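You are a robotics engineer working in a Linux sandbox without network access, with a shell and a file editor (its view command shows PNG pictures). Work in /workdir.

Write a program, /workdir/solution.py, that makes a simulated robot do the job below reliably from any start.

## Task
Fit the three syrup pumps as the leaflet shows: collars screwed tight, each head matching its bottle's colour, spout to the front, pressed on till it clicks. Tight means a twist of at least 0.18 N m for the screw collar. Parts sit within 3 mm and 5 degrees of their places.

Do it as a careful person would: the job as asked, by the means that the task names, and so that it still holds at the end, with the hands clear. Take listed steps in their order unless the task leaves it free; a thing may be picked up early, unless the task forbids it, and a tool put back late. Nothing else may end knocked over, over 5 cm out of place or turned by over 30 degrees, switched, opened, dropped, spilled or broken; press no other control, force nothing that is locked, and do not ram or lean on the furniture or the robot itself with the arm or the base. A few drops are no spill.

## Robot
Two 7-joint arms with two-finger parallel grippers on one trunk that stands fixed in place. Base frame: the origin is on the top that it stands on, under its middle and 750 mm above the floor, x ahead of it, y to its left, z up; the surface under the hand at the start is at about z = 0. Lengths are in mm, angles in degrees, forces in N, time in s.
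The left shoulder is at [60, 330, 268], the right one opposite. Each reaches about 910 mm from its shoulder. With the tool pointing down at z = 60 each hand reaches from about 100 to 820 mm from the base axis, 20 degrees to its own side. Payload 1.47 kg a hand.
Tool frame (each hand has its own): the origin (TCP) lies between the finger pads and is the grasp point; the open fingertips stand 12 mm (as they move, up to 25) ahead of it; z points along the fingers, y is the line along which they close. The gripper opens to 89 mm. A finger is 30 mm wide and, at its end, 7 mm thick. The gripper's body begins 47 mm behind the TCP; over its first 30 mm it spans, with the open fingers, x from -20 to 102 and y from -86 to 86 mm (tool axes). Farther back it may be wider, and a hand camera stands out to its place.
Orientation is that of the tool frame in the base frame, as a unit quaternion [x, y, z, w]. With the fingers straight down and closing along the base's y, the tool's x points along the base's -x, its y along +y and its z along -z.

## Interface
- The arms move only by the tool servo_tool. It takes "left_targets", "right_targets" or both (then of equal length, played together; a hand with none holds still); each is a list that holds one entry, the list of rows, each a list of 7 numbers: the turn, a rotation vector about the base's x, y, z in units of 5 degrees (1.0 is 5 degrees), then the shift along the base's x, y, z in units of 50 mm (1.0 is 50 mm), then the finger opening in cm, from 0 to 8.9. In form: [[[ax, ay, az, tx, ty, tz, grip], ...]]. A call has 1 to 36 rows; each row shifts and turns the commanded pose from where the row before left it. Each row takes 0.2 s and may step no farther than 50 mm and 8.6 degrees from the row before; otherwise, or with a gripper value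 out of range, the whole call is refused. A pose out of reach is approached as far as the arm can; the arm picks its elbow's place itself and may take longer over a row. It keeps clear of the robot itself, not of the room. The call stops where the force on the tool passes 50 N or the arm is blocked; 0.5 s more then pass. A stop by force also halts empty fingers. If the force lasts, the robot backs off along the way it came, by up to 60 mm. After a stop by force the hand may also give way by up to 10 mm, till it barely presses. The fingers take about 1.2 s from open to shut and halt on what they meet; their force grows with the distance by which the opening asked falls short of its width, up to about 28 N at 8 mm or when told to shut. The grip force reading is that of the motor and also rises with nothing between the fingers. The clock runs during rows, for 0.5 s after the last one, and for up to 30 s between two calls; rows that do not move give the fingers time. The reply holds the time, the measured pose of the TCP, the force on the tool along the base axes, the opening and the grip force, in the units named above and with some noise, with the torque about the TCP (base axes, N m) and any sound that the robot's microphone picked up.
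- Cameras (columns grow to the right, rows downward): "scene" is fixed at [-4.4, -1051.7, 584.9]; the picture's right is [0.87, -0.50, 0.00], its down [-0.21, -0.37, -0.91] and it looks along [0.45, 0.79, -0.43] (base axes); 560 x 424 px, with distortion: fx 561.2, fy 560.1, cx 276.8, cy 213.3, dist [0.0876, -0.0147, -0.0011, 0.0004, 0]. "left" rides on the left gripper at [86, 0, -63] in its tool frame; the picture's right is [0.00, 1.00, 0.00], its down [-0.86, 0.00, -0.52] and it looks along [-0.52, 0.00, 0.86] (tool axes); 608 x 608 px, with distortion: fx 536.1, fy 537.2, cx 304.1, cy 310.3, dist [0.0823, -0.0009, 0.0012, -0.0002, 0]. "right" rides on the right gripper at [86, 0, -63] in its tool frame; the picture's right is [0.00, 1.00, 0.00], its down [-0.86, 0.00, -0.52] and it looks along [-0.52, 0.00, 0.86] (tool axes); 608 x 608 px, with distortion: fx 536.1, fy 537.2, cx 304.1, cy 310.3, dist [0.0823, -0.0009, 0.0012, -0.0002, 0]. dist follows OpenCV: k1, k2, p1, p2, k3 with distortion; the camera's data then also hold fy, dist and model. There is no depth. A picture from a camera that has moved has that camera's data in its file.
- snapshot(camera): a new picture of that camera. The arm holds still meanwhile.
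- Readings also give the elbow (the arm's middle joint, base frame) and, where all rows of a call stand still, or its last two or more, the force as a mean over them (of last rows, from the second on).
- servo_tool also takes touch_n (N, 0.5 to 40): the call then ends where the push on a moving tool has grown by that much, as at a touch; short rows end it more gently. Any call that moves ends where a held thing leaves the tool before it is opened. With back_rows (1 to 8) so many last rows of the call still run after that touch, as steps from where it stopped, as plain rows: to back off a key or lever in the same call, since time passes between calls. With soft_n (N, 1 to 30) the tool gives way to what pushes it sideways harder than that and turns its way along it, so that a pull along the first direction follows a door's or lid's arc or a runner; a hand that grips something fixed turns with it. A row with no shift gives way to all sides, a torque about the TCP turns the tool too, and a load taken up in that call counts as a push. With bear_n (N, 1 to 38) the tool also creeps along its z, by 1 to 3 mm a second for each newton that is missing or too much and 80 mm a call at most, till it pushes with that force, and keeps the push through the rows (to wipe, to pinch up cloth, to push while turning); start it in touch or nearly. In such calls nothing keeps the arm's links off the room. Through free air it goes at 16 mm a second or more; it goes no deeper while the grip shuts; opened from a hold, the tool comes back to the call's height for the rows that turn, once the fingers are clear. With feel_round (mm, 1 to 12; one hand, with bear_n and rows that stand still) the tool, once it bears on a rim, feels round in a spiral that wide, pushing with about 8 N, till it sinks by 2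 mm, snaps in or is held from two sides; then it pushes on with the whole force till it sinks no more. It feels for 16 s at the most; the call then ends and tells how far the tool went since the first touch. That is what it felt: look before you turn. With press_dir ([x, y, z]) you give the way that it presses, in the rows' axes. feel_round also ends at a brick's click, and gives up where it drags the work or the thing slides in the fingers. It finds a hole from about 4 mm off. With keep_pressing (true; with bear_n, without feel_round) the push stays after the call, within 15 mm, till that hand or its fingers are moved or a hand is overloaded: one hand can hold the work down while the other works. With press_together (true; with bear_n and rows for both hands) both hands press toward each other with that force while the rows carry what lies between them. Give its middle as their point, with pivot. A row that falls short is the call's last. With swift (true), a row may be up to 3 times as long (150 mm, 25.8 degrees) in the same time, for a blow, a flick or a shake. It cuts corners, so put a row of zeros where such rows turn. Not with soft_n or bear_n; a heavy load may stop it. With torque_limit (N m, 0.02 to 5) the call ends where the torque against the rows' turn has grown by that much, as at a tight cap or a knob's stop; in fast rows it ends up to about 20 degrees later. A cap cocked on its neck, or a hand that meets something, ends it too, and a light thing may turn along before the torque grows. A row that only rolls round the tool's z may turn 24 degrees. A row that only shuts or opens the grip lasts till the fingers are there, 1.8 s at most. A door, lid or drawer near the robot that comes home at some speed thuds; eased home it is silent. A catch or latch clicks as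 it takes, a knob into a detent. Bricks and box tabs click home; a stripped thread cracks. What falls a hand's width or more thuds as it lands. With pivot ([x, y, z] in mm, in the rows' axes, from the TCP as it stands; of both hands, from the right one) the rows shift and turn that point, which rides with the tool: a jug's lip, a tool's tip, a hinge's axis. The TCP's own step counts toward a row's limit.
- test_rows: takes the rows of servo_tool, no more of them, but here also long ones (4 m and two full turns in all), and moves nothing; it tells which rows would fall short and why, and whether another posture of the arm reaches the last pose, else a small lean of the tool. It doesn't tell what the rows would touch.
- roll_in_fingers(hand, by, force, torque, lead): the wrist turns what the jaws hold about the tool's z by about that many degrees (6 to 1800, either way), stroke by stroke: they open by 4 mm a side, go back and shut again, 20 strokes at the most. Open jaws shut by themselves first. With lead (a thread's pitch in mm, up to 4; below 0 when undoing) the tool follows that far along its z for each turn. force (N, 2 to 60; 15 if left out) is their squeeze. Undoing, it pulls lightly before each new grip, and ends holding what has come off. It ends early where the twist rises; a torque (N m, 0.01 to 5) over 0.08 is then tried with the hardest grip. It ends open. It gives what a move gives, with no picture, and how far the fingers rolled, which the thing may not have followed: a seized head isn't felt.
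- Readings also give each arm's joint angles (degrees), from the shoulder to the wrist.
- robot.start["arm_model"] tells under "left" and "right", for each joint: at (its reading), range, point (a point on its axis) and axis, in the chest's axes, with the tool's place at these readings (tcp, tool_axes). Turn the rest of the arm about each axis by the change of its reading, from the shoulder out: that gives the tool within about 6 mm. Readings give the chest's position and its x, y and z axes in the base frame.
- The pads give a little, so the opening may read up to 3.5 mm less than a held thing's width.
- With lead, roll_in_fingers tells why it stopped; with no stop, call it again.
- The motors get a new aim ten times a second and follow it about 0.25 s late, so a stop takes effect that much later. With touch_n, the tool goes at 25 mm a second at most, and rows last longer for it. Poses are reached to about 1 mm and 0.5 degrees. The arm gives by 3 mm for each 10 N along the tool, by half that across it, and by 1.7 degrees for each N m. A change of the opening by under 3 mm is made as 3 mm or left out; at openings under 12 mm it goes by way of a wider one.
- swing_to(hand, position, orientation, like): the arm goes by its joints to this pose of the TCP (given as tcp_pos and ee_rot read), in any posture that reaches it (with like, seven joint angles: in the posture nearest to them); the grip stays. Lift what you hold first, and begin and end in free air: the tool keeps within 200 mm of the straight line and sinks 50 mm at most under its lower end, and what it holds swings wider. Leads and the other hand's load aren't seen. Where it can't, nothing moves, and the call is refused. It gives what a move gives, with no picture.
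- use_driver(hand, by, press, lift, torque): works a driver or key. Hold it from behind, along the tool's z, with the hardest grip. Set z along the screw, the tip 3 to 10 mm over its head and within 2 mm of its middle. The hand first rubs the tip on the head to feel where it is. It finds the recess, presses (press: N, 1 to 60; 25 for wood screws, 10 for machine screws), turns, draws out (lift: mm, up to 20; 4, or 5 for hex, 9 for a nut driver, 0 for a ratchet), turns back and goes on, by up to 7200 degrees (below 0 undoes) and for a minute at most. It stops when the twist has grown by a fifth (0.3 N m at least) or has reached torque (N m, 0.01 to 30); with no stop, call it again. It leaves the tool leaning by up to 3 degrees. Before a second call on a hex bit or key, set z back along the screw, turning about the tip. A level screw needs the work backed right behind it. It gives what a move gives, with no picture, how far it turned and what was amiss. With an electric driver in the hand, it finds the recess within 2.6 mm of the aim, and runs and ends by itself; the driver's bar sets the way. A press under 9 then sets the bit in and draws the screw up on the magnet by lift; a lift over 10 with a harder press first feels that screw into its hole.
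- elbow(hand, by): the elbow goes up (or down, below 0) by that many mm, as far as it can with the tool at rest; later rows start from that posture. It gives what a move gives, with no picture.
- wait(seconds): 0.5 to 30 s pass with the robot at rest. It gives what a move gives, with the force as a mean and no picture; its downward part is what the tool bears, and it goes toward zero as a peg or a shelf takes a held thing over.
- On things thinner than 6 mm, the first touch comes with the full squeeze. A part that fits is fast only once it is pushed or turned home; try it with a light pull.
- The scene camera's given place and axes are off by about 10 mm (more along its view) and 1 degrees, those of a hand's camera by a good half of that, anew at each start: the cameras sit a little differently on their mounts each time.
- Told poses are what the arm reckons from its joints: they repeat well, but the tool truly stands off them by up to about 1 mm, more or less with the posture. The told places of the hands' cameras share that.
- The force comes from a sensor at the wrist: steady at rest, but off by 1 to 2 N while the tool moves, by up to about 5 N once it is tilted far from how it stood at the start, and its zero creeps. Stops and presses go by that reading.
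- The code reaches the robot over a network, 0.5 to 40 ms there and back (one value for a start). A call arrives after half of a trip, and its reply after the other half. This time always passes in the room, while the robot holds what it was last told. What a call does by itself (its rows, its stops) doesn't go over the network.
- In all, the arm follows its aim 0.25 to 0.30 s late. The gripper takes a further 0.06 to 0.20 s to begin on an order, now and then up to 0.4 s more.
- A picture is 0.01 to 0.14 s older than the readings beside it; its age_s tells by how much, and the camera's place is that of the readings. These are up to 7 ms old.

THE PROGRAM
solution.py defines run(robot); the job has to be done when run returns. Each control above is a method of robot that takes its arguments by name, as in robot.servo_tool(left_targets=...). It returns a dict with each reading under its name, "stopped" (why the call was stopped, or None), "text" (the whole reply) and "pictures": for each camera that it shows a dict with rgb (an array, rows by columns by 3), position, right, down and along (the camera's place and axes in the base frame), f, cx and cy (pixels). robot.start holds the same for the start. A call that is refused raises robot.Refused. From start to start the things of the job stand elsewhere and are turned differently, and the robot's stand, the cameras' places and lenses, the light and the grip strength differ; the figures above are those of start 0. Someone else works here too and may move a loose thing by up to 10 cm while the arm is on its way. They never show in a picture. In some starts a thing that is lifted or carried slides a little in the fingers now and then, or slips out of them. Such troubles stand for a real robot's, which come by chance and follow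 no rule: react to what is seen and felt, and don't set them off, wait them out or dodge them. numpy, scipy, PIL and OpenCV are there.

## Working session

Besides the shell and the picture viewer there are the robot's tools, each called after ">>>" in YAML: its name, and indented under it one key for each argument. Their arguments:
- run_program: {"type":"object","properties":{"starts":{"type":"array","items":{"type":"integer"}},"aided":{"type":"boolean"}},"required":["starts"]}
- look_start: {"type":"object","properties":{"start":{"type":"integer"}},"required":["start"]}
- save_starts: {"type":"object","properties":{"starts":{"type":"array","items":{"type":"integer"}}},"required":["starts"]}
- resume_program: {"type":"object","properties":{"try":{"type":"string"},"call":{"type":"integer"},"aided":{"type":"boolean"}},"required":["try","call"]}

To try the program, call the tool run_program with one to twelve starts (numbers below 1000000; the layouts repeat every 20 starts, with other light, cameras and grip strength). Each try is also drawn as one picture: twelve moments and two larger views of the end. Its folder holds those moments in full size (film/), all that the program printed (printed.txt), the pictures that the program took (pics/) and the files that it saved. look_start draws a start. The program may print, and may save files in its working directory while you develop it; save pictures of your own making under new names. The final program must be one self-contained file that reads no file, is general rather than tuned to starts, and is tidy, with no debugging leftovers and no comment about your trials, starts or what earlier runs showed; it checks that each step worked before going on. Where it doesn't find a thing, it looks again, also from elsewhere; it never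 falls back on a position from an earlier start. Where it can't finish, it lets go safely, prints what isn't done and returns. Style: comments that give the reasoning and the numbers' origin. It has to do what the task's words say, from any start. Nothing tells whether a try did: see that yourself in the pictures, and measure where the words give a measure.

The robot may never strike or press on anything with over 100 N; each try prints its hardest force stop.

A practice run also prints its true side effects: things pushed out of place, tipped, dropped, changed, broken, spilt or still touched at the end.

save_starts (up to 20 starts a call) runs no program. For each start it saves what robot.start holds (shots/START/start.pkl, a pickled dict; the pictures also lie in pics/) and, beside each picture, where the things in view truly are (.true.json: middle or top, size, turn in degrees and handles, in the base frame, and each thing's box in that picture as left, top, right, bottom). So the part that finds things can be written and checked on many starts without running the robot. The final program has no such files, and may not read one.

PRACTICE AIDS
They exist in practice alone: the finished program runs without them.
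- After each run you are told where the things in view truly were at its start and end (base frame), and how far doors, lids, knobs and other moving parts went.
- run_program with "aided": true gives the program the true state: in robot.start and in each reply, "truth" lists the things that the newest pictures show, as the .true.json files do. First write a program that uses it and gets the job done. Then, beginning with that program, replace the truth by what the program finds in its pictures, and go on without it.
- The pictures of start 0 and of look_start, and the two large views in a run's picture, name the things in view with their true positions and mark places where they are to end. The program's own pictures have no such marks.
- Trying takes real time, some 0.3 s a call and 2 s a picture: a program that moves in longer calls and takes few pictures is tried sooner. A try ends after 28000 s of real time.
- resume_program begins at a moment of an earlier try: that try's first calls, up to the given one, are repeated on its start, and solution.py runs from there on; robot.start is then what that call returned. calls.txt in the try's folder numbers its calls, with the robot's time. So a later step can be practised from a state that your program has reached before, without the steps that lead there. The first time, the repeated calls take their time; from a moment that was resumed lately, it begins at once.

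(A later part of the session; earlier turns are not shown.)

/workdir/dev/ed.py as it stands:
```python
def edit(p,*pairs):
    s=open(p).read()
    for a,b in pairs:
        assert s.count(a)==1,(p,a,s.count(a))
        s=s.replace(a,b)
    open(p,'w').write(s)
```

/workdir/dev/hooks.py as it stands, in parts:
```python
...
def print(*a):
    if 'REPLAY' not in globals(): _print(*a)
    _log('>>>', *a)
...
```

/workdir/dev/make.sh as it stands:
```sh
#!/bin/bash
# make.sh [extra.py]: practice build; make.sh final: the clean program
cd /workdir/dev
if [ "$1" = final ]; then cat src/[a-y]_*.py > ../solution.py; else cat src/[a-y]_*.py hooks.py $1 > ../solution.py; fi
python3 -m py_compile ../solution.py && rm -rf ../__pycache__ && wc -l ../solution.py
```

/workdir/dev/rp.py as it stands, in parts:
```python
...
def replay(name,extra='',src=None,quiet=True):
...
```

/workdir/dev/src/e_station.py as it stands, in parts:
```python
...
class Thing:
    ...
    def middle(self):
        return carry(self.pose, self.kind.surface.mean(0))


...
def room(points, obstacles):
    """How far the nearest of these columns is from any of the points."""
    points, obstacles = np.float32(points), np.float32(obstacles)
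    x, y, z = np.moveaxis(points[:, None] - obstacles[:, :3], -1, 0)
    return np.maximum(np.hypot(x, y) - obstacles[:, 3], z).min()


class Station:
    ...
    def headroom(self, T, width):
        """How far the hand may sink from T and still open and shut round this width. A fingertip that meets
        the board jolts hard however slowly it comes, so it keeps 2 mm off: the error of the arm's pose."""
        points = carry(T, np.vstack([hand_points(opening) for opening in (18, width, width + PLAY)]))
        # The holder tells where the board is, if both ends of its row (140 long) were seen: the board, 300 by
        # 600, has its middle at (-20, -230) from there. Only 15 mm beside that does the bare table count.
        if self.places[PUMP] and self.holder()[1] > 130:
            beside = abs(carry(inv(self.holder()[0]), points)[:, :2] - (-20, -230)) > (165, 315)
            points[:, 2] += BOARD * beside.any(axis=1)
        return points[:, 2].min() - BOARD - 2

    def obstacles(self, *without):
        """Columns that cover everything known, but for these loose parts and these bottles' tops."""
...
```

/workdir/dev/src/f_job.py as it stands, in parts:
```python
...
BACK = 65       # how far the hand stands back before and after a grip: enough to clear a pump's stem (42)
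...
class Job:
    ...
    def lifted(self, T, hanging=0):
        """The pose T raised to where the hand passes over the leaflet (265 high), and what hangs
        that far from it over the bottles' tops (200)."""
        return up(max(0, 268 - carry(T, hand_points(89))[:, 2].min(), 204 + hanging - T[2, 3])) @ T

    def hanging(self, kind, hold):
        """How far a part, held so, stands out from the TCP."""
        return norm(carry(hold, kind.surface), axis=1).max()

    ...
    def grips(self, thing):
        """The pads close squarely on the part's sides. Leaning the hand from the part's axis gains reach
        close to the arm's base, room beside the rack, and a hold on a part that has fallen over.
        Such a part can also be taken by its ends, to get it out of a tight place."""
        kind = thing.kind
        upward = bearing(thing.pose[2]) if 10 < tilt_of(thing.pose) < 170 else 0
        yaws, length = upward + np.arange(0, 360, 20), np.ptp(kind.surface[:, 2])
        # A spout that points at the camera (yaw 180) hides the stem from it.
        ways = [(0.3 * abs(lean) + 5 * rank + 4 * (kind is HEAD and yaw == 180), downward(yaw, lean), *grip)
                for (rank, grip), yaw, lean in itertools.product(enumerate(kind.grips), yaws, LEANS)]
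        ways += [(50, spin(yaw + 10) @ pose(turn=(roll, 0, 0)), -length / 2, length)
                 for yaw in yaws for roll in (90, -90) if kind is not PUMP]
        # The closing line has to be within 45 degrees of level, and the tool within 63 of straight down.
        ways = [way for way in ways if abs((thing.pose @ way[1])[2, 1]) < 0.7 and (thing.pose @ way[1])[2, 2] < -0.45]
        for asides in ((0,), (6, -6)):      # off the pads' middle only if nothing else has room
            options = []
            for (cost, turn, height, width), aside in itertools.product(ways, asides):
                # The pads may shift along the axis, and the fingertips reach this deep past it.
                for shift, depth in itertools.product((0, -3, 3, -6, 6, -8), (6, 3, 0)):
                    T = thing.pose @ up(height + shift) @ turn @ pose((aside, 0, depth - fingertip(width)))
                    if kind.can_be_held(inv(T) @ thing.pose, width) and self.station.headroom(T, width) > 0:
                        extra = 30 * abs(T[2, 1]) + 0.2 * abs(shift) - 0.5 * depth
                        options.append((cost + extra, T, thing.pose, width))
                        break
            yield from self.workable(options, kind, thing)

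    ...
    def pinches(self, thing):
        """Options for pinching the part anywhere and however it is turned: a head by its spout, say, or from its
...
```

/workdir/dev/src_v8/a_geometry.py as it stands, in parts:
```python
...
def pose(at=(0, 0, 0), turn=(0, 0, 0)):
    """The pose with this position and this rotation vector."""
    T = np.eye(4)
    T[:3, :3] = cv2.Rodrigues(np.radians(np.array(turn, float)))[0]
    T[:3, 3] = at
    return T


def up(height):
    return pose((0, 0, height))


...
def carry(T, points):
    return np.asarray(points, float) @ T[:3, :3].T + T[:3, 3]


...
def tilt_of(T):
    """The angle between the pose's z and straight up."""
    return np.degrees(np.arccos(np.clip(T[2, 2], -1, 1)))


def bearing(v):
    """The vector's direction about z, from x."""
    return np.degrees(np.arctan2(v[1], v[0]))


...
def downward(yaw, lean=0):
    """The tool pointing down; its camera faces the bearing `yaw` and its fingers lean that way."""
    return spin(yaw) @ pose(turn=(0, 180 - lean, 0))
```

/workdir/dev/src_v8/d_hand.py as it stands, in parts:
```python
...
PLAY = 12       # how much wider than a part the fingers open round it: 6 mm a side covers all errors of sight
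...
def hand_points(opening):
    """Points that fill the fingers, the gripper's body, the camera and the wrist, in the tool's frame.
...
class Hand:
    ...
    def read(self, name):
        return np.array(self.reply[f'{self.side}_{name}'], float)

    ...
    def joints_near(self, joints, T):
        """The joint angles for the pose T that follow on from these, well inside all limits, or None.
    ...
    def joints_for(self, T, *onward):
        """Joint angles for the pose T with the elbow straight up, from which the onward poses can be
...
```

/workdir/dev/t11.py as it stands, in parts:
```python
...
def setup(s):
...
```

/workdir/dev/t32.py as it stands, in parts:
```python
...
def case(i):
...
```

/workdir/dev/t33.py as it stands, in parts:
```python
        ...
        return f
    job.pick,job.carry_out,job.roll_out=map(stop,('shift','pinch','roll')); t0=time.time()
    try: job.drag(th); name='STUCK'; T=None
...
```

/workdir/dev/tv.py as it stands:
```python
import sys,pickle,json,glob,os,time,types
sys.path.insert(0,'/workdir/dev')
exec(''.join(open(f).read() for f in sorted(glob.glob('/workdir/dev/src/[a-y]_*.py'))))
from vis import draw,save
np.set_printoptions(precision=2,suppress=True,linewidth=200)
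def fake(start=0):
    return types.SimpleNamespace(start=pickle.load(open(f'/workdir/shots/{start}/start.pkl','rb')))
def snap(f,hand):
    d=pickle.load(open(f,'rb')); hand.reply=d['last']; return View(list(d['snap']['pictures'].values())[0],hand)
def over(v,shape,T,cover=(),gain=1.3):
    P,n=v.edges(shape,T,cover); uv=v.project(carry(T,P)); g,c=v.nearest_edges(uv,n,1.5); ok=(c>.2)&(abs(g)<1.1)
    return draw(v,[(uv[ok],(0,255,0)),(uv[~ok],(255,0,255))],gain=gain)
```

```bash
cd /workdir/dev && sed -i "s/job.pick,job.carry_out,job.roll_out=map(stop,('shift','pinch','roll'))/job.pick,job.carry_out=map(stop,('shift','pinch'))/" t33.py && python3 - <<'E'
from ed import edit
edit('src/e_station.py',
('''        points = carry(T, np.vstack([hand_points(opening) for opening in (18, width, width + PLAY)]))
''','''        openings = (18, width, width + PLAY)        # at 18 the fingertips stand farthest ahead
        points = carry(T, np.vstack([hand_points(opening) for opening in openings]))
'''))
E
export OMP_NUM_THREADS=1 OPENBLAS_NUM_THREADS=1
(python3 t11.py 0 1 2 3 4 5 6 7 8 9 > o1.txt 2>&1 &
python3 t11.py 10 11 12 13 14 15 16 17 18 19 > o2.txt 2>&1; wait); cat o1.txt o2.txt | grep -c lean; cat o1.txt o2.txt | grep -E "NO PLAN|False|Error"; cat o1.txt o2.txt | awk '/lean/{for(i=1;i<=NF;i++){if($i=="lean")l=$(i+1); if($i=="z")z=$(i+1)}; print $1,l,z}' | sort | uniq -c
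```

```text
180
     38 collar 0 36.0
     17 collar 12 38.5
      3 collar 24 39.9
      2 collar 40 40.1
     32 head 0 42.8
     10 head 12 42.4
     18 head 24 41.1
     58 pump 0 160.0
      2 pump 12 162.5
```

```bash
cd /workdir/dev && grep -n "headroom\|over_floor\|roll_out\|touches" src/*.py hooks.py; export OMP_NUM_THREADS=1 OPENBLAS_NUM_THREADS=1
(timeout 540 python3 t32.py 1 120 up > o1.txt 2>&1 &
timeout 540 python3 t32.py 2 60 lie > o2.txt 2>&1; wait); cat o1.txt; echo; cat o2.txt
```

```text
src/e_station.py:211:    def headroom(self, T, width):
src/f_job.py:107:                    if kind.can_be_held(inv(T) @ thing.pose, width) and self.station.headroom(T, width) > 0:
src/f_job.py:143:                if space > 30 and self.station.headroom(T, width) > 0:
src/f_job.py:240:            hand.go(up(max(0, -self.station.headroom(T, width))) @ T, careful=True)
src/f_job.py:274:        self.hand.move(up(-self.station.headroom(self.hand.aim, self.width)) @ self.hand.aim, touch_n=TOUCH)
src/f_job.py:472:            depth = self.station.headroom(T, width) / -T[2, 2]      # as deep as may be
8 lay  0 head   b2 [ 452. -408.] tilt 0 yaw -134 gap 2 base 400: pinch w 7 lean 15 way [-60.   0.] 42s
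11 lay 18 collar b2 [ 282. -301.] tilt 0 yaw -6 gap 16 base 224: pinch w 39 lean 45 way [-30.  52.] 23s
15 lay  5 head   b0 [ 253. -316.] tilt 0 yaw 31 gap 7 base 193: pinch w 66 lean 15 way [52. 30.] 42s
29 lay  2 head   b0 [ 323. -177.] tilt 0 yaw -147 gap 6 base 305: pinch w 52 lean 15 way [ -0. -60.] 42s
36 lay  2 head   b2 [ 430. -170.] tilt 0 yaw -144 gap 22 base 403: pinch w 7 lean 27 way [-30. -52.] 45s
42 lay 13 head   b1 [ 174. -341.] tilt 0 yaw -33 gap 15 base 114: shift w 28 lean 40 way None 8s
45 lay  3 head   b2 [ 404. -222.] tilt 0 yaw -151 gap 9 base 360: pinch w 66 lean 15 way [ -0. -60.] 42s
52 lay 14 head   b2 [ 400. -294.] tilt 0 yaw -117 gap 4 base 342: pinch w 7 lean 15 way [ -0. -60.] 39s
60 lay  5 collar b2 [ 300. -207.] tilt 0 yaw 49 gap 1 base 270: STUCK 24s
67 lay 14 head   b2 [ 433. -277.] tilt 0 yaw -128 gap 1 base 377: pinch w 7 lean 30 way [-30. -52.] 43s
68 lay 16 collar b2 [ 307. -262.] tilt 0 yaw -52 gap 8 base 256: STUCK 23s

1 lay  5 head   b0 [ 323. -272.] tilt 180 yaw -4 gap 28 base 269: shift w 22 lean 50 way None 6s
2 lay 10 head   b0 [ 283. -262.] tilt 180 yaw -133 gap 6 base 233: pinch w 7 lean 18 way [ 30. -52.] 15s
4 lay 16 collar b1 [ 260. -170.] tilt 180 yaw -43 gap 21 base 256: shift w 39 lean 40 way None 11s
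5 lay 15 head   b0 [ 166. -315.] tilt 80 yaw -13 gap 5 base 107: pinch w 35 lean 30 way [ 52. -30.] 16s
6 lay  4 head   b2 [300. -65.] tilt 180 yaw 112 gap 4 base 358: shift w 22 lean 50 way None 5s
8 lay 10 pump   b2 [ 226. -264.] tilt 85 yaw 155 gap 17 base 178: pinch w 29 lean 15 way [60.  0.] 38s
9 lay 18 collar b2 [ 301. -233.] tilt 90 yaw -171 gap 4 base 260: shift w 39 lean 22 way None 15s
10 lay 15 head   b1 [340. -57.] tilt 180 yaw 60 gap 22 base 391: shift w 22 lean 50 way None 6s
11 lay 10 pump   b1 [276. -91.] tilt 85 yaw -84 gap 21 base 323: pinch w 9 lean 27 way [ -0. -60.] 32s
12 lay 11 head   b1 [ 421. -173.] tilt 180 yaw -115 gap 24 base 393: shift w 22 lean 40 way None 5s
15 lay 18 pump   b2 [ 371. -384.] tilt 85 yaw -31 gap 4 base 316: pinch w 68 lean 15 way [-60.   0.] 32s
16 lay  0 pump   b1 [281. -64.] tilt 85 yaw 96 gap 5 base 346: STUCK 34s
18 lay  7 pump   b0 [300.  65.] tilt 85 yaw -173 gap 10 base 462: pinch w 47 lean 0 way [ -0. -60.] 32s
19 lay 18 collar b0 [ 282. -119.] tilt 90 yaw 172 gap 27 base 306: shift w 39 lean 20 way None 8s
21 lay  3 collar b1 [285.  75.] tilt 180 yaw 128 gap 26 base 463: shift w 39 lean 40 way None 8s
24 lay 10 collar b0 [411.  68.] tilt 180 yaw -71 gap 3 base 531: pinch w 39 lean 15 way [ 52. -30.] 18s
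26 lay  8 collar b1 [ 291. -136.] tilt 90 yaw 59 gap 20 base 301: shift w 39 lean 22 way None 18s
27 lay 13 head   b2 [ 283. -123.] tilt 80 yaw -116 gap 8 base 304: shift w 22 lean 10 way None 7s
29 lay  2 pump   b0 [ 453. -169.] tilt 85 yaw -76 gap 4 base 425: STUCK 33s
30 lay  5 collar b1 [290. -83.] tilt 180 yaw 93 gap 7 base 337: shift w 39 lean 40 way None 15s
34 lay  1 head   b2 [351.   5.] tilt 80 yaw 84 gap 17 base 444: shift w 22 lean 10 way None 4s
35 lay 15 collar b2 [ 205. -315.] tilt 180 yaw 13 gap 3 base 146: shift w 39 lean 40 way None 6s
39 lay 12 head   b2 [258. -53.] tilt 80 yaw -148 gap 23 base 340: shift w 26.0 lean 22 way None 13s
43 lay  4 head   b1 [302. -54.] tilt 180 yaw -131 gap 22 base 367: shift w 22 lean 40 way None 6s
46 lay  1 head   b2 [ 434. -288.] tilt 180 yaw -80 gap 12 base 376: shift w 22 lean 50 way None 5s
53 lay  2 head   b0 [319.  36.] tilt 80 yaw 40 gap 15 base 448: shift w 22 lean 10 way None 5s
58 lay 16 head   b2 [ 349. -329.] tilt 80 yaw 124 gap 1 base 289: shift w 22 lean 10 way None 4s
[(('collar', 'direct'), 9), (('collar', 'pinch'), 1), (('collar', 'shift'), 7), (('head', 'direct'), 9), (('head', 'pinch'), 2), (('head', 'shift'), 11), (('pump', 'STUCK'), 2), (('pump', 'direct'), 15), (('pump', 'pinch'), 4)]
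```

```bash
cd /workdir/dev && cat t33.py; cat > t36.py <<'E'
# why is a case stuck: best room among pinches, and reach
import sys
src=open('/workdir/dev/t32.py').read().split("tally=collections")[0]
sys.argv=[sys.argv[0],sys.argv[1],'0',sys.argv[2],sys.argv[3]]
exec(src)
for i in only:
    s,job,th,b,gap=case(i); S=job.station; obs=S.obstacles(th)
    print('case',i,'lay',s,th.kind.name,th.middle,'in rack frame',carry(inv(S.rack),th.middle),'rack',S.rack[:2,3],bearing(S.rack[:3,0]))
    rows=[]
    for cost,T,part,w in job.pinches(th):
        P=hand_points(w+PLAY); g=min(room(carry(e,P),obs) for e in (T,T@up(-BACK)))
        if g>-6: rows.append((g,cost,T,w))
    print(len(rows),'with room >-6;',sum(r[0]>3 for r in rows),'>3')
    ok=[]
    for g,cost,T,w in sorted(rows,key=lambda r:-r[0])[::max(1,len(rows)//300)]:
        a=job.hand.joints_for(T) is not None
        hold=inv(T)@th.pose; back=T@up(-BACK)
        w1=job.hand.joints_for(job.lifted(T,job.hanging(th.kind,hold)),T) is not None
        w2=job.hand.joints_for(job.lifted(back),back,T) is not None
        if a: ok.append((round(float(g),1),w1,w2,round(180-tilt_of(T)),round(bearing(T[:3,0])),T[:3,2].round(2).tolist()))
    for r in ok[:12]: print('   ',r)
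E
export OMP_NUM_THREADS=1 OPENBLAS_NUM_THREADS=1
(timeout 500 python3 t36.py 1 up "[60,68]" > o1.txt 2>&1 &
timeout 500 python3 t36.py 2 lie "[16,29]" > o2.txt 2>&1; wait); cat o1.txt o2.txt
```

```text
# draw Monte Carlo cases from above with the chosen move
import sys; args=sys.argv[1:]; sys.argv=['x',args[0],'0',args[1]]
exec(open('/workdir/dev/t32.py').read().split("tally=")[0])
ims=[]
for i in eval(args[2]):
    s,job,th,b,gap=case(i); S=job.station
    def stop(name):
        def f(thing,T,w,way=None): raise Stop(name,T,w,way)
        return f
    job.pick,job.carry_out=map(stop,('shift','pinch')); t0=time.time()
    try: job.drag(th); name='STUCK'; T=None
    except Stop as e: name,T,w,way=e.args
    im=np.full((600,600,3),255,np.uint8); c=th.middle
    px=lambda p:(int(300-(p[1]-c[1])*1.6),int(300-(p[0]-c[0])*1.6))
    for x,y,top,r in sorted(S.obstacles(th),key=lambda o:o[2]): g=int(230-min(top,260)*.7); cv2.circle(im,px((x,y)),int(r*1.6),(g,g,g),-1)
    for p in carry(th.pose,th.kind.surface): cv2.circle(im,px(p),1,(0,0,255),-1)
    if T is not None:
        for p in carry(T,hand_points(w+PLAY)):
            if p[2]<130: cv2.circle(im,px(p),2 if p[2]<45 else 1,(255,0,0) if p[2]<45 else (0,160,0),-1)
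        cv2.arrowedLine(im,px(c),px(c+way),(255,0,255),2)
    cv2.putText(im,f'{i} {th.kind.name} {name} {time.time()-t0:.0f}s',(5,20),0,.7,(0,0,0),2); ims.append(im)
while len(ims)%3: ims.append(ims[0]*0)
cv2.imwrite(args[3],np.vstack([np.hstack(ims[i:i+3]) for i in range(0,len(ims),3)]))
case 60 lay 5 collar [ 300.31 -206.77   17.93] in rack frame [ 109.45  -68.55 -125.07] rack [365. -95.] -88.0
80 with room >-6; 14 >3
    (0.4, True, True, 30, -30, [0.43, -0.25, -0.87])
    (0.4, True, True, 30, -30, [0.43, -0.25, -0.87])
    (0.3, True, True, 30, 150, [0.43, -0.25, -0.87])
    (0.3, True, True, 30, 150, [0.43, -0.25, -0.87])
    (-1.0, True, True, 45, 150, [0.61, -0.35, -0.71])
    (-1.0, True, True, 45, 150, [0.61, -0.35, -0.71])
    (-1.7, True, True, 45, -30, [0.61, -0.35, -0.71])
    (-1.7, True, True, 45, -30, [0.61, -0.35, -0.71])
    (-3.0, True, True, 0, 180, [0.0, 0.0, -1.0])
    (-3.0, True, True, 0, 165, [0.0, -0.0, -1.0])
    (-3.0, True, True, 0, 180, [0.0, 0.0, -1.0])
    (-3.0, True, True, 0, 165, [0.0, -0.0, -1.0])
case 68 lay 16 collar [ 306.59 -262.44   17.93] in rack frame [  55.21  -74.44 -125.07] rack [ 359. -186.] -71.0
116 with room >-6; 22 >3
    (-2.4, True, True, 30, -105, [0.13, 0.48, -0.87])
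    (-2.4, True, True, 30, -105, [0.13, 0.48, -0.87])
    (-2.7, True, True, 30, 75, [0.13, 0.48, -0.87])
    (-2.7, True, True, 30, 75, [0.13, 0.48, -0.87])
    (-3.0, True, True, 0, -135, [0.0, 0.0, -1.0])
    (-3.0, True, True, 0, -135, [0.0, 0.0, -1.0])
    (-4.0, True, True, 45, 75, [0.18, 0.68, -0.71])
    (-4.0, True, True, 45, 75, [0.18, 0.68, -0.71])
    (-6.0, True, True, 45, 75, [0.18, 0.68, -0.71])
    (-6.0, True, True, 45, 75, [0.18, 0.68, -0.71])
case 16 lay 0 pump [280.77 -64.1   19.8 ] in rack frame [ -40.02 -100.71 -123.2 ] rack [ 373. -121.] -100.0
429 with room >-6; 87 >3
    (17.0, True, True, 0, -90, [0.0, 0.0, -1.0])
    (17.0, True, True, 0, -75, [-0.0, 0.0, -1.0])
    (17.0, True, True, 0, 90, [-0.0, -0.0, -1.0])
    (17.0, True, True, 0, 105, [0.0, -0.0, -1.0])
    (16.5, True, True, 0, 105, [0.0, -0.0, -1.0])
    (16.4, True, True, 0, 90, [-0.0, -0.0, -1.0])
    (16.3, True, True, 0, -90, [0.0, 0.0, -1.0])
    (16.2, True, True, 0, -75, [-0.0, 0.0, -1.0])
    (15.3, True, True, 0, 120, [0.0, -0.0, -1.0])
    (14.6, True, True, 0, -105, [0.0, 0.0, -1.0])
    (14.6, True, True, 0, 75, [-0.0, -0.0, -1.0])
    (14.4, True, True, 0, -75, [-0.0, 0.0, -1.0])
case 29 lay 2 pump [ 453.47 -168.56   19.8 ] in rack frame [-136.31  -96.3  -123.2 ] rack [393. -13.] 76.0
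36 with room >-6; 0 >3
    (-1.3, True, True, 18, -75, [0.3, 0.08, -0.95])
    (-1.7, True, True, 18, -60, [0.27, 0.15, -0.95])
    (-2.6, True, True, 30, 75, [0.13, 0.48, -0.87])
    (-2.6, True, True, 0, -75, [-0.0, 0.0, -1.0])
    (-2.7, True, True, 18, -75, [0.3, 0.08, -0.95])
    (-2.7, True, True, 30, -105, [0.13, 0.48, -0.87])
    (-2.9, True, True, 27, -60, [0.1, 0.44, -0.89])
    (-3.1, True, True, 27, -60, [0.1, 0.44, -0.89])
    (-3.4, True, True, 18, -75, [0.3, 0.08, -0.95])
    (-3.7, True, True, 45, 75, [0.18, 0.68, -0.71])
    (-3.9, True, True, 18, -45, [0.22, 0.22, -0.95])
    (-3.9, True, True, 18, -45, [0.22, 0.22, -0.95])
```

View /workdir/start0/pics/000_left.png

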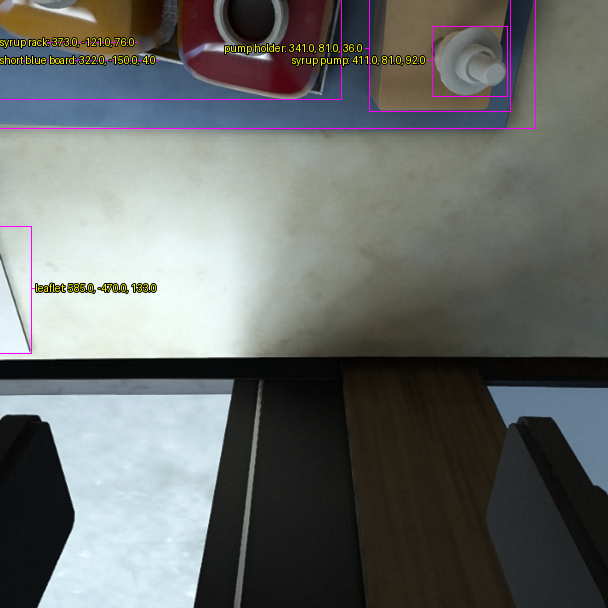

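View /workdir/start0/pics/000_scene.png

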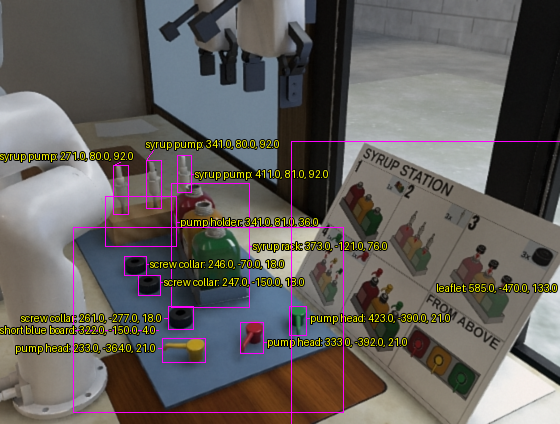

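```bash
cd /workdir/dev && cp -r src src_v9 && python3 - <<'E'
from ed import edit
edit('src/f_job.py',
('''        for asides in ((0,), (6, -6)):      # off the pads' middle only if nothing else has room
            options = []
            for (cost, turn, height, width), aside in itertools.product(ways, asides):
                # The pads may shift along the axis, and the fingertips reach this deep past it.
                for shift, depth in itertools.product((0, -3, 3, -6, 6, -8), (6, 3, 0)):
''','''        # The pads may shift along the part's axis. Only if nothing else has room is the part taken off their
        # middle, or by its top, which lifts the gripper's body over the bottles' shoulders.
        usual = (0, -3, 3, -6, 6, -8)
        for asides, shifts in (((0,), usual), ((6, -6), usual), ((0, 6, -6), (6,))):
            options = []
            for (cost, turn, height, width), aside in itertools.product(ways, asides):
                for shift, depth in itertools.product(shifts, (6, 3, 0)):       # the fingertips reach that deep past it
'''))
E
export OMP_NUM_THREADS=1 OPENBLAS_NUM_THREADS=1
(timeout 540 python3 t32.py 1 0 up "[60,68,8,11,15]" > o1.txt 2>&1 &
timeout 540 python3 t32.py 1 0 up "[29,36,45,52,67,42]" > o2.txt 2>&1; wait); cat o1.txt; echo; cat o2.txt
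```

```text
60 lay  5 collar b2 [ 300. -207.] tilt 0 yaw 49 gap 1 base 270: STUCK 32s
68 lay 16 collar b2 [ 307. -262.] tilt 0 yaw -52 gap 8 base 256: STUCK 33s
8 lay  0 head   b2 [ 452. -408.] tilt 0 yaw -134 gap 2 base 400: pinch w 7 lean 15 way [-60.   0.] 45s
11 lay 18 collar b2 [ 282. -301.] tilt 0 yaw -6 gap 16 base 224: pinch w 39 lean 45 way [-30.  52.] 29s
15 lay  5 head   b0 [ 253. -316.] tilt 0 yaw 31 gap 7 base 193: pinch w 66 lean 15 way [52. 30.] 44s
[(('collar', 'STUCK'), 2), (('collar', 'pinch'), 1), (('head', 'pinch'), 2)]

29 lay  2 head   b0 [ 323. -177.] tilt 0 yaw -147 gap 6 base 305: pinch w 52 lean 15 way [ -0. -60.] 48s
36 lay  2 head   b2 [ 430. -170.] tilt 0 yaw -144 gap 22 base 403: pinch w 7 lean 27 way [-30. -52.] 46s
45 lay  3 head   b2 [ 404. -222.] tilt 0 yaw -151 gap 9 base 360: pinch w 66 lean 15 way [ -0. -60.] 44s
52 lay 14 head   b2 [ 400. -294.] tilt 0 yaw -117 gap 4 base 342: pinch w 7 lean 15 way [ -0. -60.] 42s
67 lay 14 head   b2 [ 433. -277.] tilt 0 yaw -128 gap 1 base 377: pinch w 7 lean 30 way [-30. -52.] 41s
42 lay 13 head   b1 [ 174. -341.] tilt 0 yaw -33 gap 15 base 114: shift w 28 lean 40 way None 9s
[(('head', 'pinch'), 5), (('head', 'shift'), 1)]
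```

```bash
cd /workdir/dev && cat > t37.py <<'E'
import sys
src=open('/workdir/dev/t32.py').read().split("tally=collections")[0]
sys.argv=[sys.argv[0],sys.argv[1],'0',sys.argv[2],sys.argv[3]]
exec(src)
for i in only:
    s,job,th,b,gap=case(i); S=job.station; obs=np.array(S.obstacles(th))
    print('case',i,'lay',s,th.kind.name,th.middle,'rackyaw',bearing(S.rack[:3,0]))
    y0=bearing(S.rack[:3,1])
    for z in (34,44):
      for lean in (0,4,8,12,16,20,25,30):
        row=[]
        for dy in (-40,-20,0,20,40):
          for flip in (0,):
            T=pose((*th.middle[:2],z-24))@downward(y0+dy,lean)@up(-24)
            P=carry(T,hand_points(51)); d=P[:,None]-obs[:,:3]; g=np.maximum(np.hypot(d[...,0],d[...,1])-obs[:,3],d[...,2]); k=np.unravel_index(g.argmin(),g.shape)
            row.append(f'{g.min():5.1f} {hand_points(51)[k[0]].round()} {"J" if job.hand.joints_for(T) is not None else "-"}')
        print(z,lean,' | '.join(row))
E
python3 t37.py 1 up "[60,68]" | cut -c1-200
```

```text
case 60 lay 5 collar [ 300.31 -206.77   17.93] rackyaw -88.0
34 0 -15.3 [-15.  40.  12.] J |  -6.4 [-22.  53. -75.] J |  -4.8 [-56.  10. -83.] J |  -4.7 [-56. -10. -83.] - | -12.9 [-15. -40.  12.] -
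34 4 -16.4 [-22.  53. -66.] J |  -4.1 [-15.  32.  22.] J |  -1.2 [-45. -20. -83.] J |  -2.0 [-33. -20. -83.] - | -12.2 [-15. -40.  12.] J
34 8 -14.9 [-15.  40.  12.] J |  -3.9 [-15.  32.  22.] J |   1.2 [-45. -10. -83.] - |  -1.7 [-15. -26.  22.] - | -11.4 [-15. -32.  22.] -
34 12 -14.2 [-15.  40.  12.] J |  -3.6 [-15.  32.  22.] J |   5.3 [-56. -20. -83.] - |  -1.5 [-15. -26.  22.] - | -11.3 [-15. -32.  22.] -
34 16 -13.4 [-15.  40.  12.] J |  -3.3 [-15.  32.  22.] J |   6.8 [-15.  26.  22.] - |  -1.1 [-15. -26.  22.] - | -11.0 [-15. -32.  22.] -
34 20 -12.4 [-15.  40.  12.] J |  -2.8 [-15.  32.  22.] J |   7.2 [-15.  26.  22.] J |  -0.7 [-15. -26.  22.] - | -10.7 [-15. -32.  22.] J
34 25 -11.0 [-15.  40.  12.] J |  -2.2 [-15.  32.  22.] J |   7.8 [-15.  26.  22.] - |  -0.1 [-15. -26.  22.] - | -10.3 [-15. -32.  22.] -
34 30  -9.5 [-15.  40.  12.] J |  -1.5 [-15.  32.  22.] J |   3.1 [  50.  -53. -300.] - |  -6.3 [  50.  -26. -300.] - | -11.9 [  50.   53. -300.] -
44 0 -12.9 [-11.  53. -56.] J |  -6.4 [-22.  53. -66.] J |  -1.9 [-56.  10. -92.] J |  -2.1 [-15. -26.  11.] - | -11.7 [-15. -32.  22.] -
44 4 -15.7 [-22.  53. -56.] J |  -4.1 [-15.  32.  22.] J |   5.4 [-56.  10. -83.] J |  -1.9 [-15. -26.  22.] - | -11.6 [-15. -32.  22.] J
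44 8 -14.6 [-10.  68. -47.] J |  -3.9 [-15.  32.  22.] J |   6.1 [-15.  26.  22.] - |  -1.7 [-15. -26.  22.] - | -11.4 [-15. -32.  22.] -
44 12  -9.6 [-10.  68. -47.] J |  -3.6 [-15.  32.  22.] - |   6.4 [-15.  26.  22.] - |  -1.5 [-15. -26.  22.] - | -11.3 [-15. -32.  22.] -
44 16  -8.3 [-15.  32.  22.] J |  -3.3 [-15.  32.  22.] - |   6.8 [-15.  26.  22.] - |  -1.1 [-15. -26.  22.] - | -11.0 [-15. -32.  22.] -
44 20  -8.3 [-15.  32.  22.] J |  -2.8 [-15.  32.  22.] - |   7.2 [-15.  26.  22.] - |  -0.7 [-15. -26.  22.] - | -10.7 [-15. -32.  22.] -
44 25  -8.2 [-15.  32.  22.] J |  -2.2 [-15.  32.  22.] - |   7.8 [-15.  26.  22.] - |  -0.1 [-15. -26.  22.] - | -10.3 [-15. -32.  22.] -
44 30  -8.1 [-15.  32.  22.] J |  -1.5 [-15.  32.  22.] - |   3.1 [  50.  -53. -300.] - |  -6.3 [  50.  -26. -300.] - | -11.9 [  50.   53. -300.] -
case 68 lay 16 collar [ 306.59 -262.44   17.93] rackyaw -71.0
34 0 -10.6 [-10.  73. -53.] J |  -4.0 [-56. -20. -83.] - |  -4.0 [-56. -20. -83.] - |  -4.3 [-22. -53. -75.] J | -14.4 [-10. -68. -47.] J
34 4 -14.9 [-10.  73. -53.] J |  -1.2 [-45.  10. -83.] - |  -1.2 [-45. -20. -83.] - |  -1.2 [-45. -20. -83.] - | -10.1 [-10. -68. -47.] J
34 8 -11.8 [-10.  73. -53.] - |   1.5 [-45.  20. -83.] - |   2.8 [-56. -20. -83.] - |   0.5 [-15. -40.  12.] - |  -9.3 [-10. -73. -53.] -
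34 12  -7.6 [-15.  40.  12.] - |   1.8 [-15.  32.  22.] - |   5.3 [-56. -20. -83.] - |   1.4 [-15. -40.  12.] - |  -7.6 [-10. -73. -53.] -
34 16  -7.1 [-15.  40.  12.] - |   2.2 [-15.  32.  22.] - |  10.3 [-56. -20. -83.] - |   2.4 [-15. -40.  12.] - |  -4.7 [-15. -32.  22.] -
34 20  -6.4 [-15.  40.  12.] - |   2.6 [-15.  32.  22.] J |  12.9 [-15. -32.  22.] - |   3.5 [-15. -40.  12.] - |  -4.3 [-15. -32.  22.] -
34 25  -5.5 [-15.  40.  12.] - |  -4.1 [  50.  -53. -300.] - |   3.6 [  50.   26. -300.] - |   1.9 [  50.   53. -300.] - |  -3.8 [-15. -32.  22.] -
34 30  -4.5 [-15.  40.  12.] - | -25.7 [  50.  -53. -300.] - | -19.1 [  50.   26. -300.] - | -12.6 [  50.   53. -300.] - |  -3.1 [-15. -32.  22.] -
44 0 -10.6 [-10.  73. -53.] J |  -2.7 [-22.  53. -66.] - |   6.0 [-56. -20. -83.] - |  -4.3 [-22. -53. -66.] J | -14.4 [-10. -68. -47.] J
44 4 -14.9 [-10.  73. -53.] J |   0.7 [-15.  40.  12.] - |   8.8 [-45. -20. -83.] - |  -0.4 [-15. -40.  12.] - | -10.1 [-10. -68. -47.] J
44 8 -11.8 [-10.  73. -53.] - |   1.6 [-15.  32.  22.] - |  11.2 [-45. -20. -83.] - |   0.5 [-15. -40.  12.] - |  -9.3 [-10. -73. -53.] -
44 12  -6.6 [-10.  73. -53.] - |   1.8 [-15.  32.  22.] - |  12.1 [-15. -32.  22.] - |   1.4 [-15. -40.  12.] - |  -7.6 [-10. -73. -53.] -
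44 16  -3.8 [-15.  40.  12.] - |   2.2 [-15.  32.  22.] - |  12.4 [-15. -32.  22.] - |   2.4 [-15. -40.  12.] - |  -4.7 [-15. -32.  22.] -
44 20  -3.0 [-15.  40.  12.] - |   2.6 [-15.  32.  22.] - |  12.9 [-15. -32.  22.] - |   3.5 [-15. -40.  12.] - |  -4.3 [-15. -32.  22.] -
44 25  -2.2 [-15.  40.  12.] - |  -4.1 [  50.  -53. -300.] - |   3.6 [  50.   26. -300.] - |   1.9 [  50.   53. -300.] - |  -3.8 [-15. -32.  22.] -
44 30  -1.5 [-15.  40.  12.] - | -25.7 [  50.  -53. -300.] - | -19.1 [  50.   26. -300.] - | -12.6 [  50.   53. -300.] - |  -3.1 [-15. -32.  22.] -
```

```bash
cd /workdir/dev && python3 - <<'E'
exec(open('/workdir/dev/t11.py').read().split("if __name__")[0])
job=setup(16); h=job.hand
print(h.model['range'], h.model['at'])
for yaw in range(-30,70,10):
    T=pose((306,-262,20))@downward(yaw,10)@up(-24)
    out=[]
    for j3 in (0,20,-20,35,-35):
        j=h.joints_near((bearing(carry(T,(0,0,-250))-h.shoulder),-20,j3,100,0,70,0),T)
        out.append('None' if j is None else str(j.round()))
    print(yaw,*out)
E
python3 - <<'E'
import pickle,glob,numpy as np
# how joint 3 behaves in a logged run
fs=sorted(glob.glob('/workdir/runs/032_start211/**/replay.*',recursive=True)); print(fs)
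log=pickle.loads(b''.join(open(f,'rb').read() for f in fs))
J=np.array([r['right_joint angles'] for n,k,r in log if isinstance(r,dict) and 'right_joint angles' in r])
print(np.percentile(J,[0,5,50,95,100],axis=0).round())
E
```

```text
[[-175.0, 175.0], [-116.0, 118.0], [-175.0, 175.0], [-3.0, 181.0], [-175.0, 175.0], [-95.0, 178.0], [-175.0, 175.0]] [71.47, -51.91, -38.55, 127.04, -29.62, 96.83, -138.64]
-30 None None None None [ 44. -25. -35. 175. -50.  27. -94.]
-20 None None None None None
-10 None None None None None
0 None None None None None
10 None None None None None
20 None None None None None
30 None None None None None
40 None None None None None
50 None None None None None
60 None None None [-13. -25.  35. 175.  50.  27.  95.] None
['/workdir/runs/032_start211/replay.00', '/workdir/runs/032_start211/replay.01']
[[ -21.  -53.  -24.   72.  -20.   23. -156.]
 [   1.  -37.   -2.   87.   -7.   41. -151.]
 [  29.   -2.    1.  121.    0.   66. -119.]
 [  59.   19.   15.  154.   28.   84.  119.]
 [  67.   22.   36.  174.   29.  102.  143.]]
```

```bash
cd /workdir/dev && cp src_v9/*.py src/ && ./make.sh x_slip.py
```

```text
1681 ../solution.py
```

>>> run_program:
  starts: [224,226,228,233,235,237]
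  aided: true

```text
start 224: the program ran to its end; ended at 3108 s after 1486 calls; force stops 0; side effects: none; picture: runs/037_start224/film.png
truly, at the start (base frame, mm): syrup rack middle [427.0, -140.0, 74.0], turned -177.0 degrees; syrup pump middle [245.0, 91.0, 92.0], turned -87.0 degrees; syrup pump middle [314.0, 95.0, 92.0], turned -87.0 degrees; syrup pump middle [384.0, 98.0, 92.0], turned -87.0 degrees; screw collar middle [208.0, -68.0, 18.0], turned 33.0 degrees; pump head middle [320.0, -367.0, 21.0], turned -67.0 degrees; screw collar middle [232.0, -140.0, 18.0], turned -87.0 degrees; pump head middle [230.0, -355.0, 21.0], turned -122.0 degrees; screw collar middle [234.0, -202.0, 18.0], turned -87.0 degrees; pump head middle [417.0, -369.0, 21.0], turned 56.0 degrees; pump holder middle [314.0, 95.0, 36.0], turned -87.0 degrees; short blue board middle [307.0, -136.0, 4.0], turned -87.0 degrees; leaflet middle [585.0, -470.0, 133.0], turned -90.0 degrees
truly, at the end (base frame, mm): syrup rack middle [428.0, -139.0, 74.0], turned -177.0 degrees; syrup pump middle [333.0, -144.0, 105.0], turned -78.0 degrees; syrup pump middle [523.0, -134.0, 102.0], turned -68.0 degrees; syrup pump middle [428.0, -140.0, 103.0], turned -72.0 degrees; screw collar middle [524.0, -135.0, 137.0], turned 61.0 degrees; pump head middle [523.0, -116.0, 183.0], turned -178.0 degrees; screw collar middle [429.0, -139.0, 138.0], turned 12.0 degrees; pump head middle [428.0, -120.0, 184.0], turned -178.0 degrees; pump head middle [417.0, -369.0, 21.0], turned 56.0 degrees; short blue board middle [307.0, -136.0, 4.0], turned -87.0 degrees; pump holder middle [314.0, 94.0, 36.0], turned -87.0 degrees
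Red bottle: TEST the part slipped out of the fingers.
Yellow bottle: TEST the part slipped out of the fingers.
Yellow bottle: TEST the part slipped out of the fingers.
Green bottle: TEST the part slipped out of the fingers.
Green bottle: the collar is not as it was seen.
Green bottle: the collar is not as it was seen.
Green bottle: the collar is not as it was seen.
Green bottle: the collar is not as it was seen.
Green bottle: the collar is not as it was seen.
Green bottle: the collar is not as it was seen.
Green bottle: the collar is not as it was seen.
Green bottle: the collar is not as it was seen.
Green bottle: no collar is seen where the hand can take it.
Yellow bottle: TEST the part slipped out of the fingers.
Green bottle: the collar is not as it was seen.
Green bottle: the collar is not as it was seen.
Green bottle: the collar is not as it was seen.
Green bottle: the collar is not as it was seen.
Green bottle: the collar is not as it was seen.
Green bottle: the collar is not as it was seen.
Green bottle: the collar is not as it was seen.
Green bottle: the collar is not as it was seen.
Green bottle: the collar is not as it was seen.
Green bottle: the collar is not as it was seen.
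Not done on the green bottle: collar, head.

start 226: the program ran to its end; ended at 2075 s after 1053 calls; force stops 0; side effects: none; picture: runs/037_start226/film.png
truly, at the start (base frame, mm): syrup rack middle [378.0, -7.0, 76.0], turned -90.0 degrees; syrup pump middle [261.0, 222.0, 92.0], turned -90.0 degrees; syrup pump middle [331.0, 222.0, 92.0], turned -90.0 degrees; syrup pump middle [401.0, 223.0, 92.0], turned -90.0 degrees; screw collar middle [237.0, 72.0, 18.0], turned -90.0 degrees; pump head middle [337.0, -229.0, 21.0], turned 31.0 degrees; screw collar middle [220.0, -32.0, 18.0], turned -136.0 degrees; pump head middle [225.0, -223.0, 21.0], turned -125.0 degrees; screw collar middle [230.0, -155.0, 18.0], turned -15.0 degrees; pump head middle [415.0, -248.0, 21.0], turned -30.0 degrees; pump holder middle [331.0, 222.0, 36.0], turned -90.0 degrees; short blue board middle [313.0, -8.0, 4.0], turned -90.0 degrees; leaflet middle [585.0, -320.0, 133.0], turned -90.0 degrees
truly, at the end (base frame, mm): syrup rack middle [378.0, -7.0, 76.0], turned -90.0 degrees; syrup pump middle [380.0, -102.0, 105.0], turned -102.0 degrees; syrup pump middle [378.0, -7.0, 105.0], turned -120.0 degrees; syrup pump middle [378.0, 88.0, 105.0], turned -90.0 degrees; screw collar middle [378.0, -7.0, 140.0], turned -126.0 degrees; pump head middle [359.0, 88.0, 186.0], turned -91.0 degrees; screw collar middle [377.0, 88.0, 140.0], turned -97.0 degrees; pump head middle [359.0, -7.0, 186.0], turned -90.0 degrees; screw collar middle [379.0, -102.0, 140.0], turned -56.0 degrees; pump head middle [361.0, -102.0, 187.0], turned -89.0 degrees; short blue board middle [313.0, -7.0, 4.0], turned -90.0 degrees; leaflet middle [585.0, -320.0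, 133.0], turned -90.0 degrees; pump holder middle [331.0, 223.0, 36.0], turned -90.0 degrees
Yellow bottle: TEST the part slipped out of the fingers.
Red bottle: the part slipped out of the fingers.
Yellow bottle: TEST the part slipped out of the fingers.
Green bottle: TEST the part slipped out of the fingers.
Green bottle: the collar had to be laid down elsewhere first.
Yellow bottle: TEST the part slipped out of the fingers.
Yellow bottle: the head had to be laid down elsewhere first.

start 228: the program ran to its end; ended at 1485 s after 772 calls; force stops 0; side effects: none; picture: runs/037_start228/film.png
truly, at the start (base frame, mm): syrup rack middle [380.0, -100.0, 76.0], turned -90.0 degrees; syrup pump middle [265.0, 130.0, 92.0], turned -90.0 degrees; syrup pump middle [335.0, 130.0, 92.0], turned -90.0 degrees; syrup pump middle [405.0, 130.0, 92.0], turned -90.0 degrees; screw collar middle [240.0, -20.0, 18.0], turned -90.0 degrees; pump head middle [315.0, -331.0, 21.0], turned -70.0 degrees; screw collar middle [240.0, -100.0, 18.0], turned -90.0 degrees; pump head middle [226.0, -314.0, 21.0], turned -125.0 degrees; screw collar middle [259.0, -182.0, 18.0], turned 175.0 degrees; pump head middle [412.0, -336.0, 21.0], turned 146.0 degrees; pump holder middle [335.0, 130.0, 36.0], turned -90.0 degrees; short blue board middle [315.0, -100.0, 4.0], turned -90.0 degrees
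truly, at the end (base frame, mm): syrup rack middle [380.0, -100.0, 76.0], turned -90.0 degrees; syrup pump middle [380.0, -195.0, 105.0], turned -82.0 degrees; syrup pump middle [380.0, -5.0, 105.0], turned -90.0 degrees; syrup pump middle [380.0, -99.0, 105.0], turned -119.0 degrees; screw collar middle [380.0, -100.0, 140.0], turned -129.0 degrees; pump head middle [361.0, -5.0, 186.0], turned -90.0 degrees; screw collar middle [380.0, -5.0, 140.0], turned -99.0 degrees; pump head middle [361.0, -99.0, 186.0], turned -91.0 degrees; screw collar middle [380.0, -195.0, 140.0], turned -170.0 degrees; pump head middle [361.0, -195.0, 186.0], turned -91.0 degrees; short blue board middle [315.0, -100.0, 4.0], turned -90.0 degrees; leaflet middle [585.0, -420.0, 133.0], turned -90.0 degrees; pump holder middle [335.0, 130.0, 36.0], turned -90.0 degrees
Yellow bottle: TEST the part slipped out of the fingers.
Yellow bottle: TEST the part slipped out of the fingers.
Green bottle: TEST the part slipped out of the fingers.
Yellow bottle: TEST the part slipped out of the fingers.

start 233: the program ran to its end; ended at 2041 s after 1062 calls; force stops 0; side effects: none; picture: runs/037_start233/film.png
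truly, at the start (base frame, mm): syrup rack middle [359.0, -103.0, 76.0], turned -90.0 degrees; syrup pump middle [244.0, 127.0, 92.0], turned -90.0 degrees; syrup pump middle [314.0, 127.0, 92.0], turned -90.0 degrees; syrup pump middle [384.0, 127.0, 92.0], turned -90.0 degrees; screw collar middle [219.0, -23.0, 18.0], turned -90.0 degrees; pump head middle [306.0, -342.0, 21.0], turned -147.0 degrees; screw collar middle [219.0, -103.0, 18.0], turned -90.0 degrees; pump head middle [205.0, -374.0, 21.0], turned 9.0 degrees; screw collar middle [219.0, -183.0, 18.0], turned -90.0 degrees; pump head middle [395.0, -345.0, 21.0], turned -30.0 degrees; pump holder middle [314.0, 127.0, 36.0], turned -90.0 degrees; short blue board middle [294.0, -103.0, 4.0], turned -90.0 degrees; leaflet middle [587.0, -397.0, 133.0], turned -91.0 degrees
truly, at the end (base frame, mm): syrup rack middle [359.0, -103.0, 76.0], turned -90.0 degrees; syrup pump middle [359.0, -8.0, 105.0], turned -165.0 degrees; syrup pump middle [358.0, -103.0, 105.0], turned -140.0 degrees; syrup pump middle [358.0, -198.0, 105.0], turned -90.0 degrees; screw collar middle [359.0, -8.0, 140.0], turned -97.0 degrees; pump head middle [340.0, -8.0, 186.0], turned -91.0 degrees; screw collar middle [359.0, -103.0, 140.0], turned -65.0 degrees; pump head middle [339.0, -103.0, 186.0], turned -92.0 degrees; screw collar middle [358.0, -198.0, 140.0], turned 55.0 degrees; pump head middle [339.0, -198.0, 186.0], turned -90.0 degrees; short blue board middle [294.0, -103.0, 4.0], turned -90.0 degrees; leaflet middle [587.0, -397.0, 133.0], turned -91.0 degrees; pump holder middle [314.0, 127.0, 36.0], turned -90.0 degrees
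Red bottle: TEST the part slipped out of the fingers.
Yellow bottle: TEST the part slipped out of the fingers.
Yellow bottle: TEST the part slipped out of the fingers.
Green bottle: TEST the part slipped out of the fingers.
Green bottle: the collar had to be laid down elsewhere first.
Yellow bottle: TEST the part slipped out of the fingers.
Yellow bottle: the head had to be laid down elsewhere first.

start 235: the program ran to its end; ended at 2101 s after 1066 calls; force stops 0; side effects: none; picture: runs/037_start235/film.png
truly, at the start (base frame, mm): syrup rack middle [438.0, -6.0, 74.0], turned -41.0 degrees; syrup pump middle [247.0, 183.0, 92.0], turned -91.0 degrees; syrup pump middle [317.0, 181.0, 92.0], turned -91.0 degrees; syrup pump middle [387.0, 180.0, 92.0], turned -91.0 degrees; screw collar middle [219.0, 34.0, 18.0], turned -91.0 degrees; pump head middle [289.0, -290.0, 21.0], turned -4.0 degrees; screw collar middle [217.0, -46.0, 18.0], turned -91.0 degrees; pump head middle [222.0, -283.0, 21.0], turned -143.0 degrees; screw collar middle [221.0, -190.0, 18.0], turned 18.0 degrees; pump head middle [401.0, -315.0, 21.0], turned 15.0 degrees; pump holder middle [317.0, 181.0, 36.0], turned -91.0 degrees; short blue board middle [292.0, -48.0, 4.0], turned -91.0 degrees
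truly, at the end (base frame, mm): syrup rack middle [441.0, -5.0, 74.0], turned -42.0 degrees; syrup pump middle [511.0, -69.0, 101.0], turned -89.0 degrees; syrup pump middle [371.0, 59.0, 105.0], turned -90.0 degrees; syrup pump middle [441.0, -5.0, 103.0], turned -166.0 degrees; screw collar middle [513.0, -69.0, 135.0], turned -127.0 degrees; pump head middle [361.0, 45.0, 186.0], turned -42.0 degrees; screw collar middle [372.0, 59.0, 140.0], turned -81.0 degrees; pump head middle [431.0, -19.0, 184.0], turned -41.0 degrees; screw collar middle [443.0, -5.0, 138.0], turned -14.0 degrees; pump head middle [501.0, -83.0, 182.0], turned -42.0 degrees; short blue board middle [292.0, -48.0, 4.0], turned -91.0 degrees; leaflet middle [576.0, -388.0, 133.0], turned -92.0 degrees; pump holder middle [317.0, 182.0, 36.0], turned -91.0 degrees
Yellow bottle: TEST the part slipped out of the fingers.
Yellow bottle: the collar is not as it was seen.
Yellow bottle: TEST the part slipped out of the fingers.
Green bottle: TEST the part slipped out of the fingers.
Green bottle: the collar had to be laid down elsewhere first.
Yellow bottle: TEST the part slipped out of the fingers.
Yellow bottle: the head is not as it was seen.
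Yellow bottle: the part slipped out of the fingers.
Yellow bottle: the head had to be laid down elsewhere first.

start 237: the program ran to its end; ended at 3842 s after 1791 calls; force stops 0; side effects: none; picture: runs/037_start237/film.png
truly, at the start (base frame, mm): syrup rack middle [429.0, -64.0, 74.0], turned 159.0 degrees; syrup pump middle [258.0, 123.0, 92.0], turned -90.0 degrees; syrup pump middle [328.0, 123.0, 92.0], turned -90.0 degrees; syrup pump middle [398.0, 123.0, 92.0], turned -90.0 degrees; screw collar middle [233.0, -27.0, 18.0], turned -90.0 degrees; pump head middle [308.0, -338.0, 21.0], turned -70.0 degrees; screw collar middle [237.0, -100.0, 18.0], turned 90.0 degrees; pump head middle [218.0, -321.0, 21.0], turned -125.0 degrees; screw collar middle [227.0, -214.0, 18.0], turned 3.0 degrees; pump head middle [408.0, -348.0, 21.0], turned -30.0 degrees; pump holder middle [328.0, 123.0, 36.0], turned -90.0 degrees; leaflet middle [584.0, -440.0, 133.0], turned -91.0 degrees; short blue board middle [308.0, -107.0, 4.0], turned -90.0 degrees
truly, at the end (base frame, mm): syrup rack middle [431.0, -64.0, 74.0], turned 159.0 degrees; syrup pump middle [431.0, -64.0, 103.0], turned -134.0 degrees; syrup pump middle [519.0, -99.0, 102.0], turned -93.0 degrees; syrup pump middle [343.0, -30.0, 105.0], turned -158.0 degrees; screw collar middle [343.0, -29.0, 139.0], turned 50.0 degrees; pump head middle [528.0, -82.0, 183.0], turned 158.0 degrees; screw collar middle [520.0, -99.0, 137.0], turned 6.0 degrees; pump head middle [438.0, -46.0, 184.0], turned 160.0 degrees; screw collar middle [432.0, -64.0, 138.0], turned 48.0 degrees; pump head middle [357.0, -13.0, 190.0], turned 153.0 degrees; leaflet middle [584.0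, -440.0, 133.0], turned -91.0 degrees; short blue board middle [308.0, -107.0, 4.0], turned -90.0 degrees
Red bottle: TEST the part slipped out of the fingers.
Yellow bottle: TEST the part slipped out of the fingers.
Green bottle: the pump had to be brought into the open first.
Yellow bottle: TEST the part slipped out of the fingers.
Green bottle: TEST the part slipped out of the fingers.
Green bottle: the collar is not as it was seen.
Green bottle: the collar had to be laid down elsewhere first.
Yellow bottle: TEST the part slipped out of the fingers.
Yellow bottle: the head is not as it was seen.
Yellow bottle: the head had to be laid down elsewhere first.
Green bottle: the part slipped out of the fingers.
Green bottle: TEST the part slipped out of the fingers.
Green bottle: no head is seen where the hand can take it.
Green bottle: no head is seen where the hand can take it.
Green bottle: no head is seen where the hand can take it.
Green bottle: no head is seen where the hand can take it.
Green bottle: no head is seen where the hand can take it.
Green bottle: no head is seen where the hand can take it.
Green bottle: no head is seen where the hand can take it.
Green bottle: no head is seen where the hand can take it.
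Green bottle: no head is seen where the hand can take it.
Green bottle: no head is seen where the hand can take it.
Green bottle: no head is seen where the hand can take it.
Green bottle: no head is seen where the hand can take it.
Green bottle: no head is seen where the hand can take it.
Green bottle: no head is seen where the hand can take it.
Green bottle: no head is seen where the hand can take it.
Green bottle: no head is seen where the hand can take it.
Green bottle: no head is seen where the hand can take it.
Green bottle: no head is seen where the hand can take it.
Not done on the green bottle: head.
```

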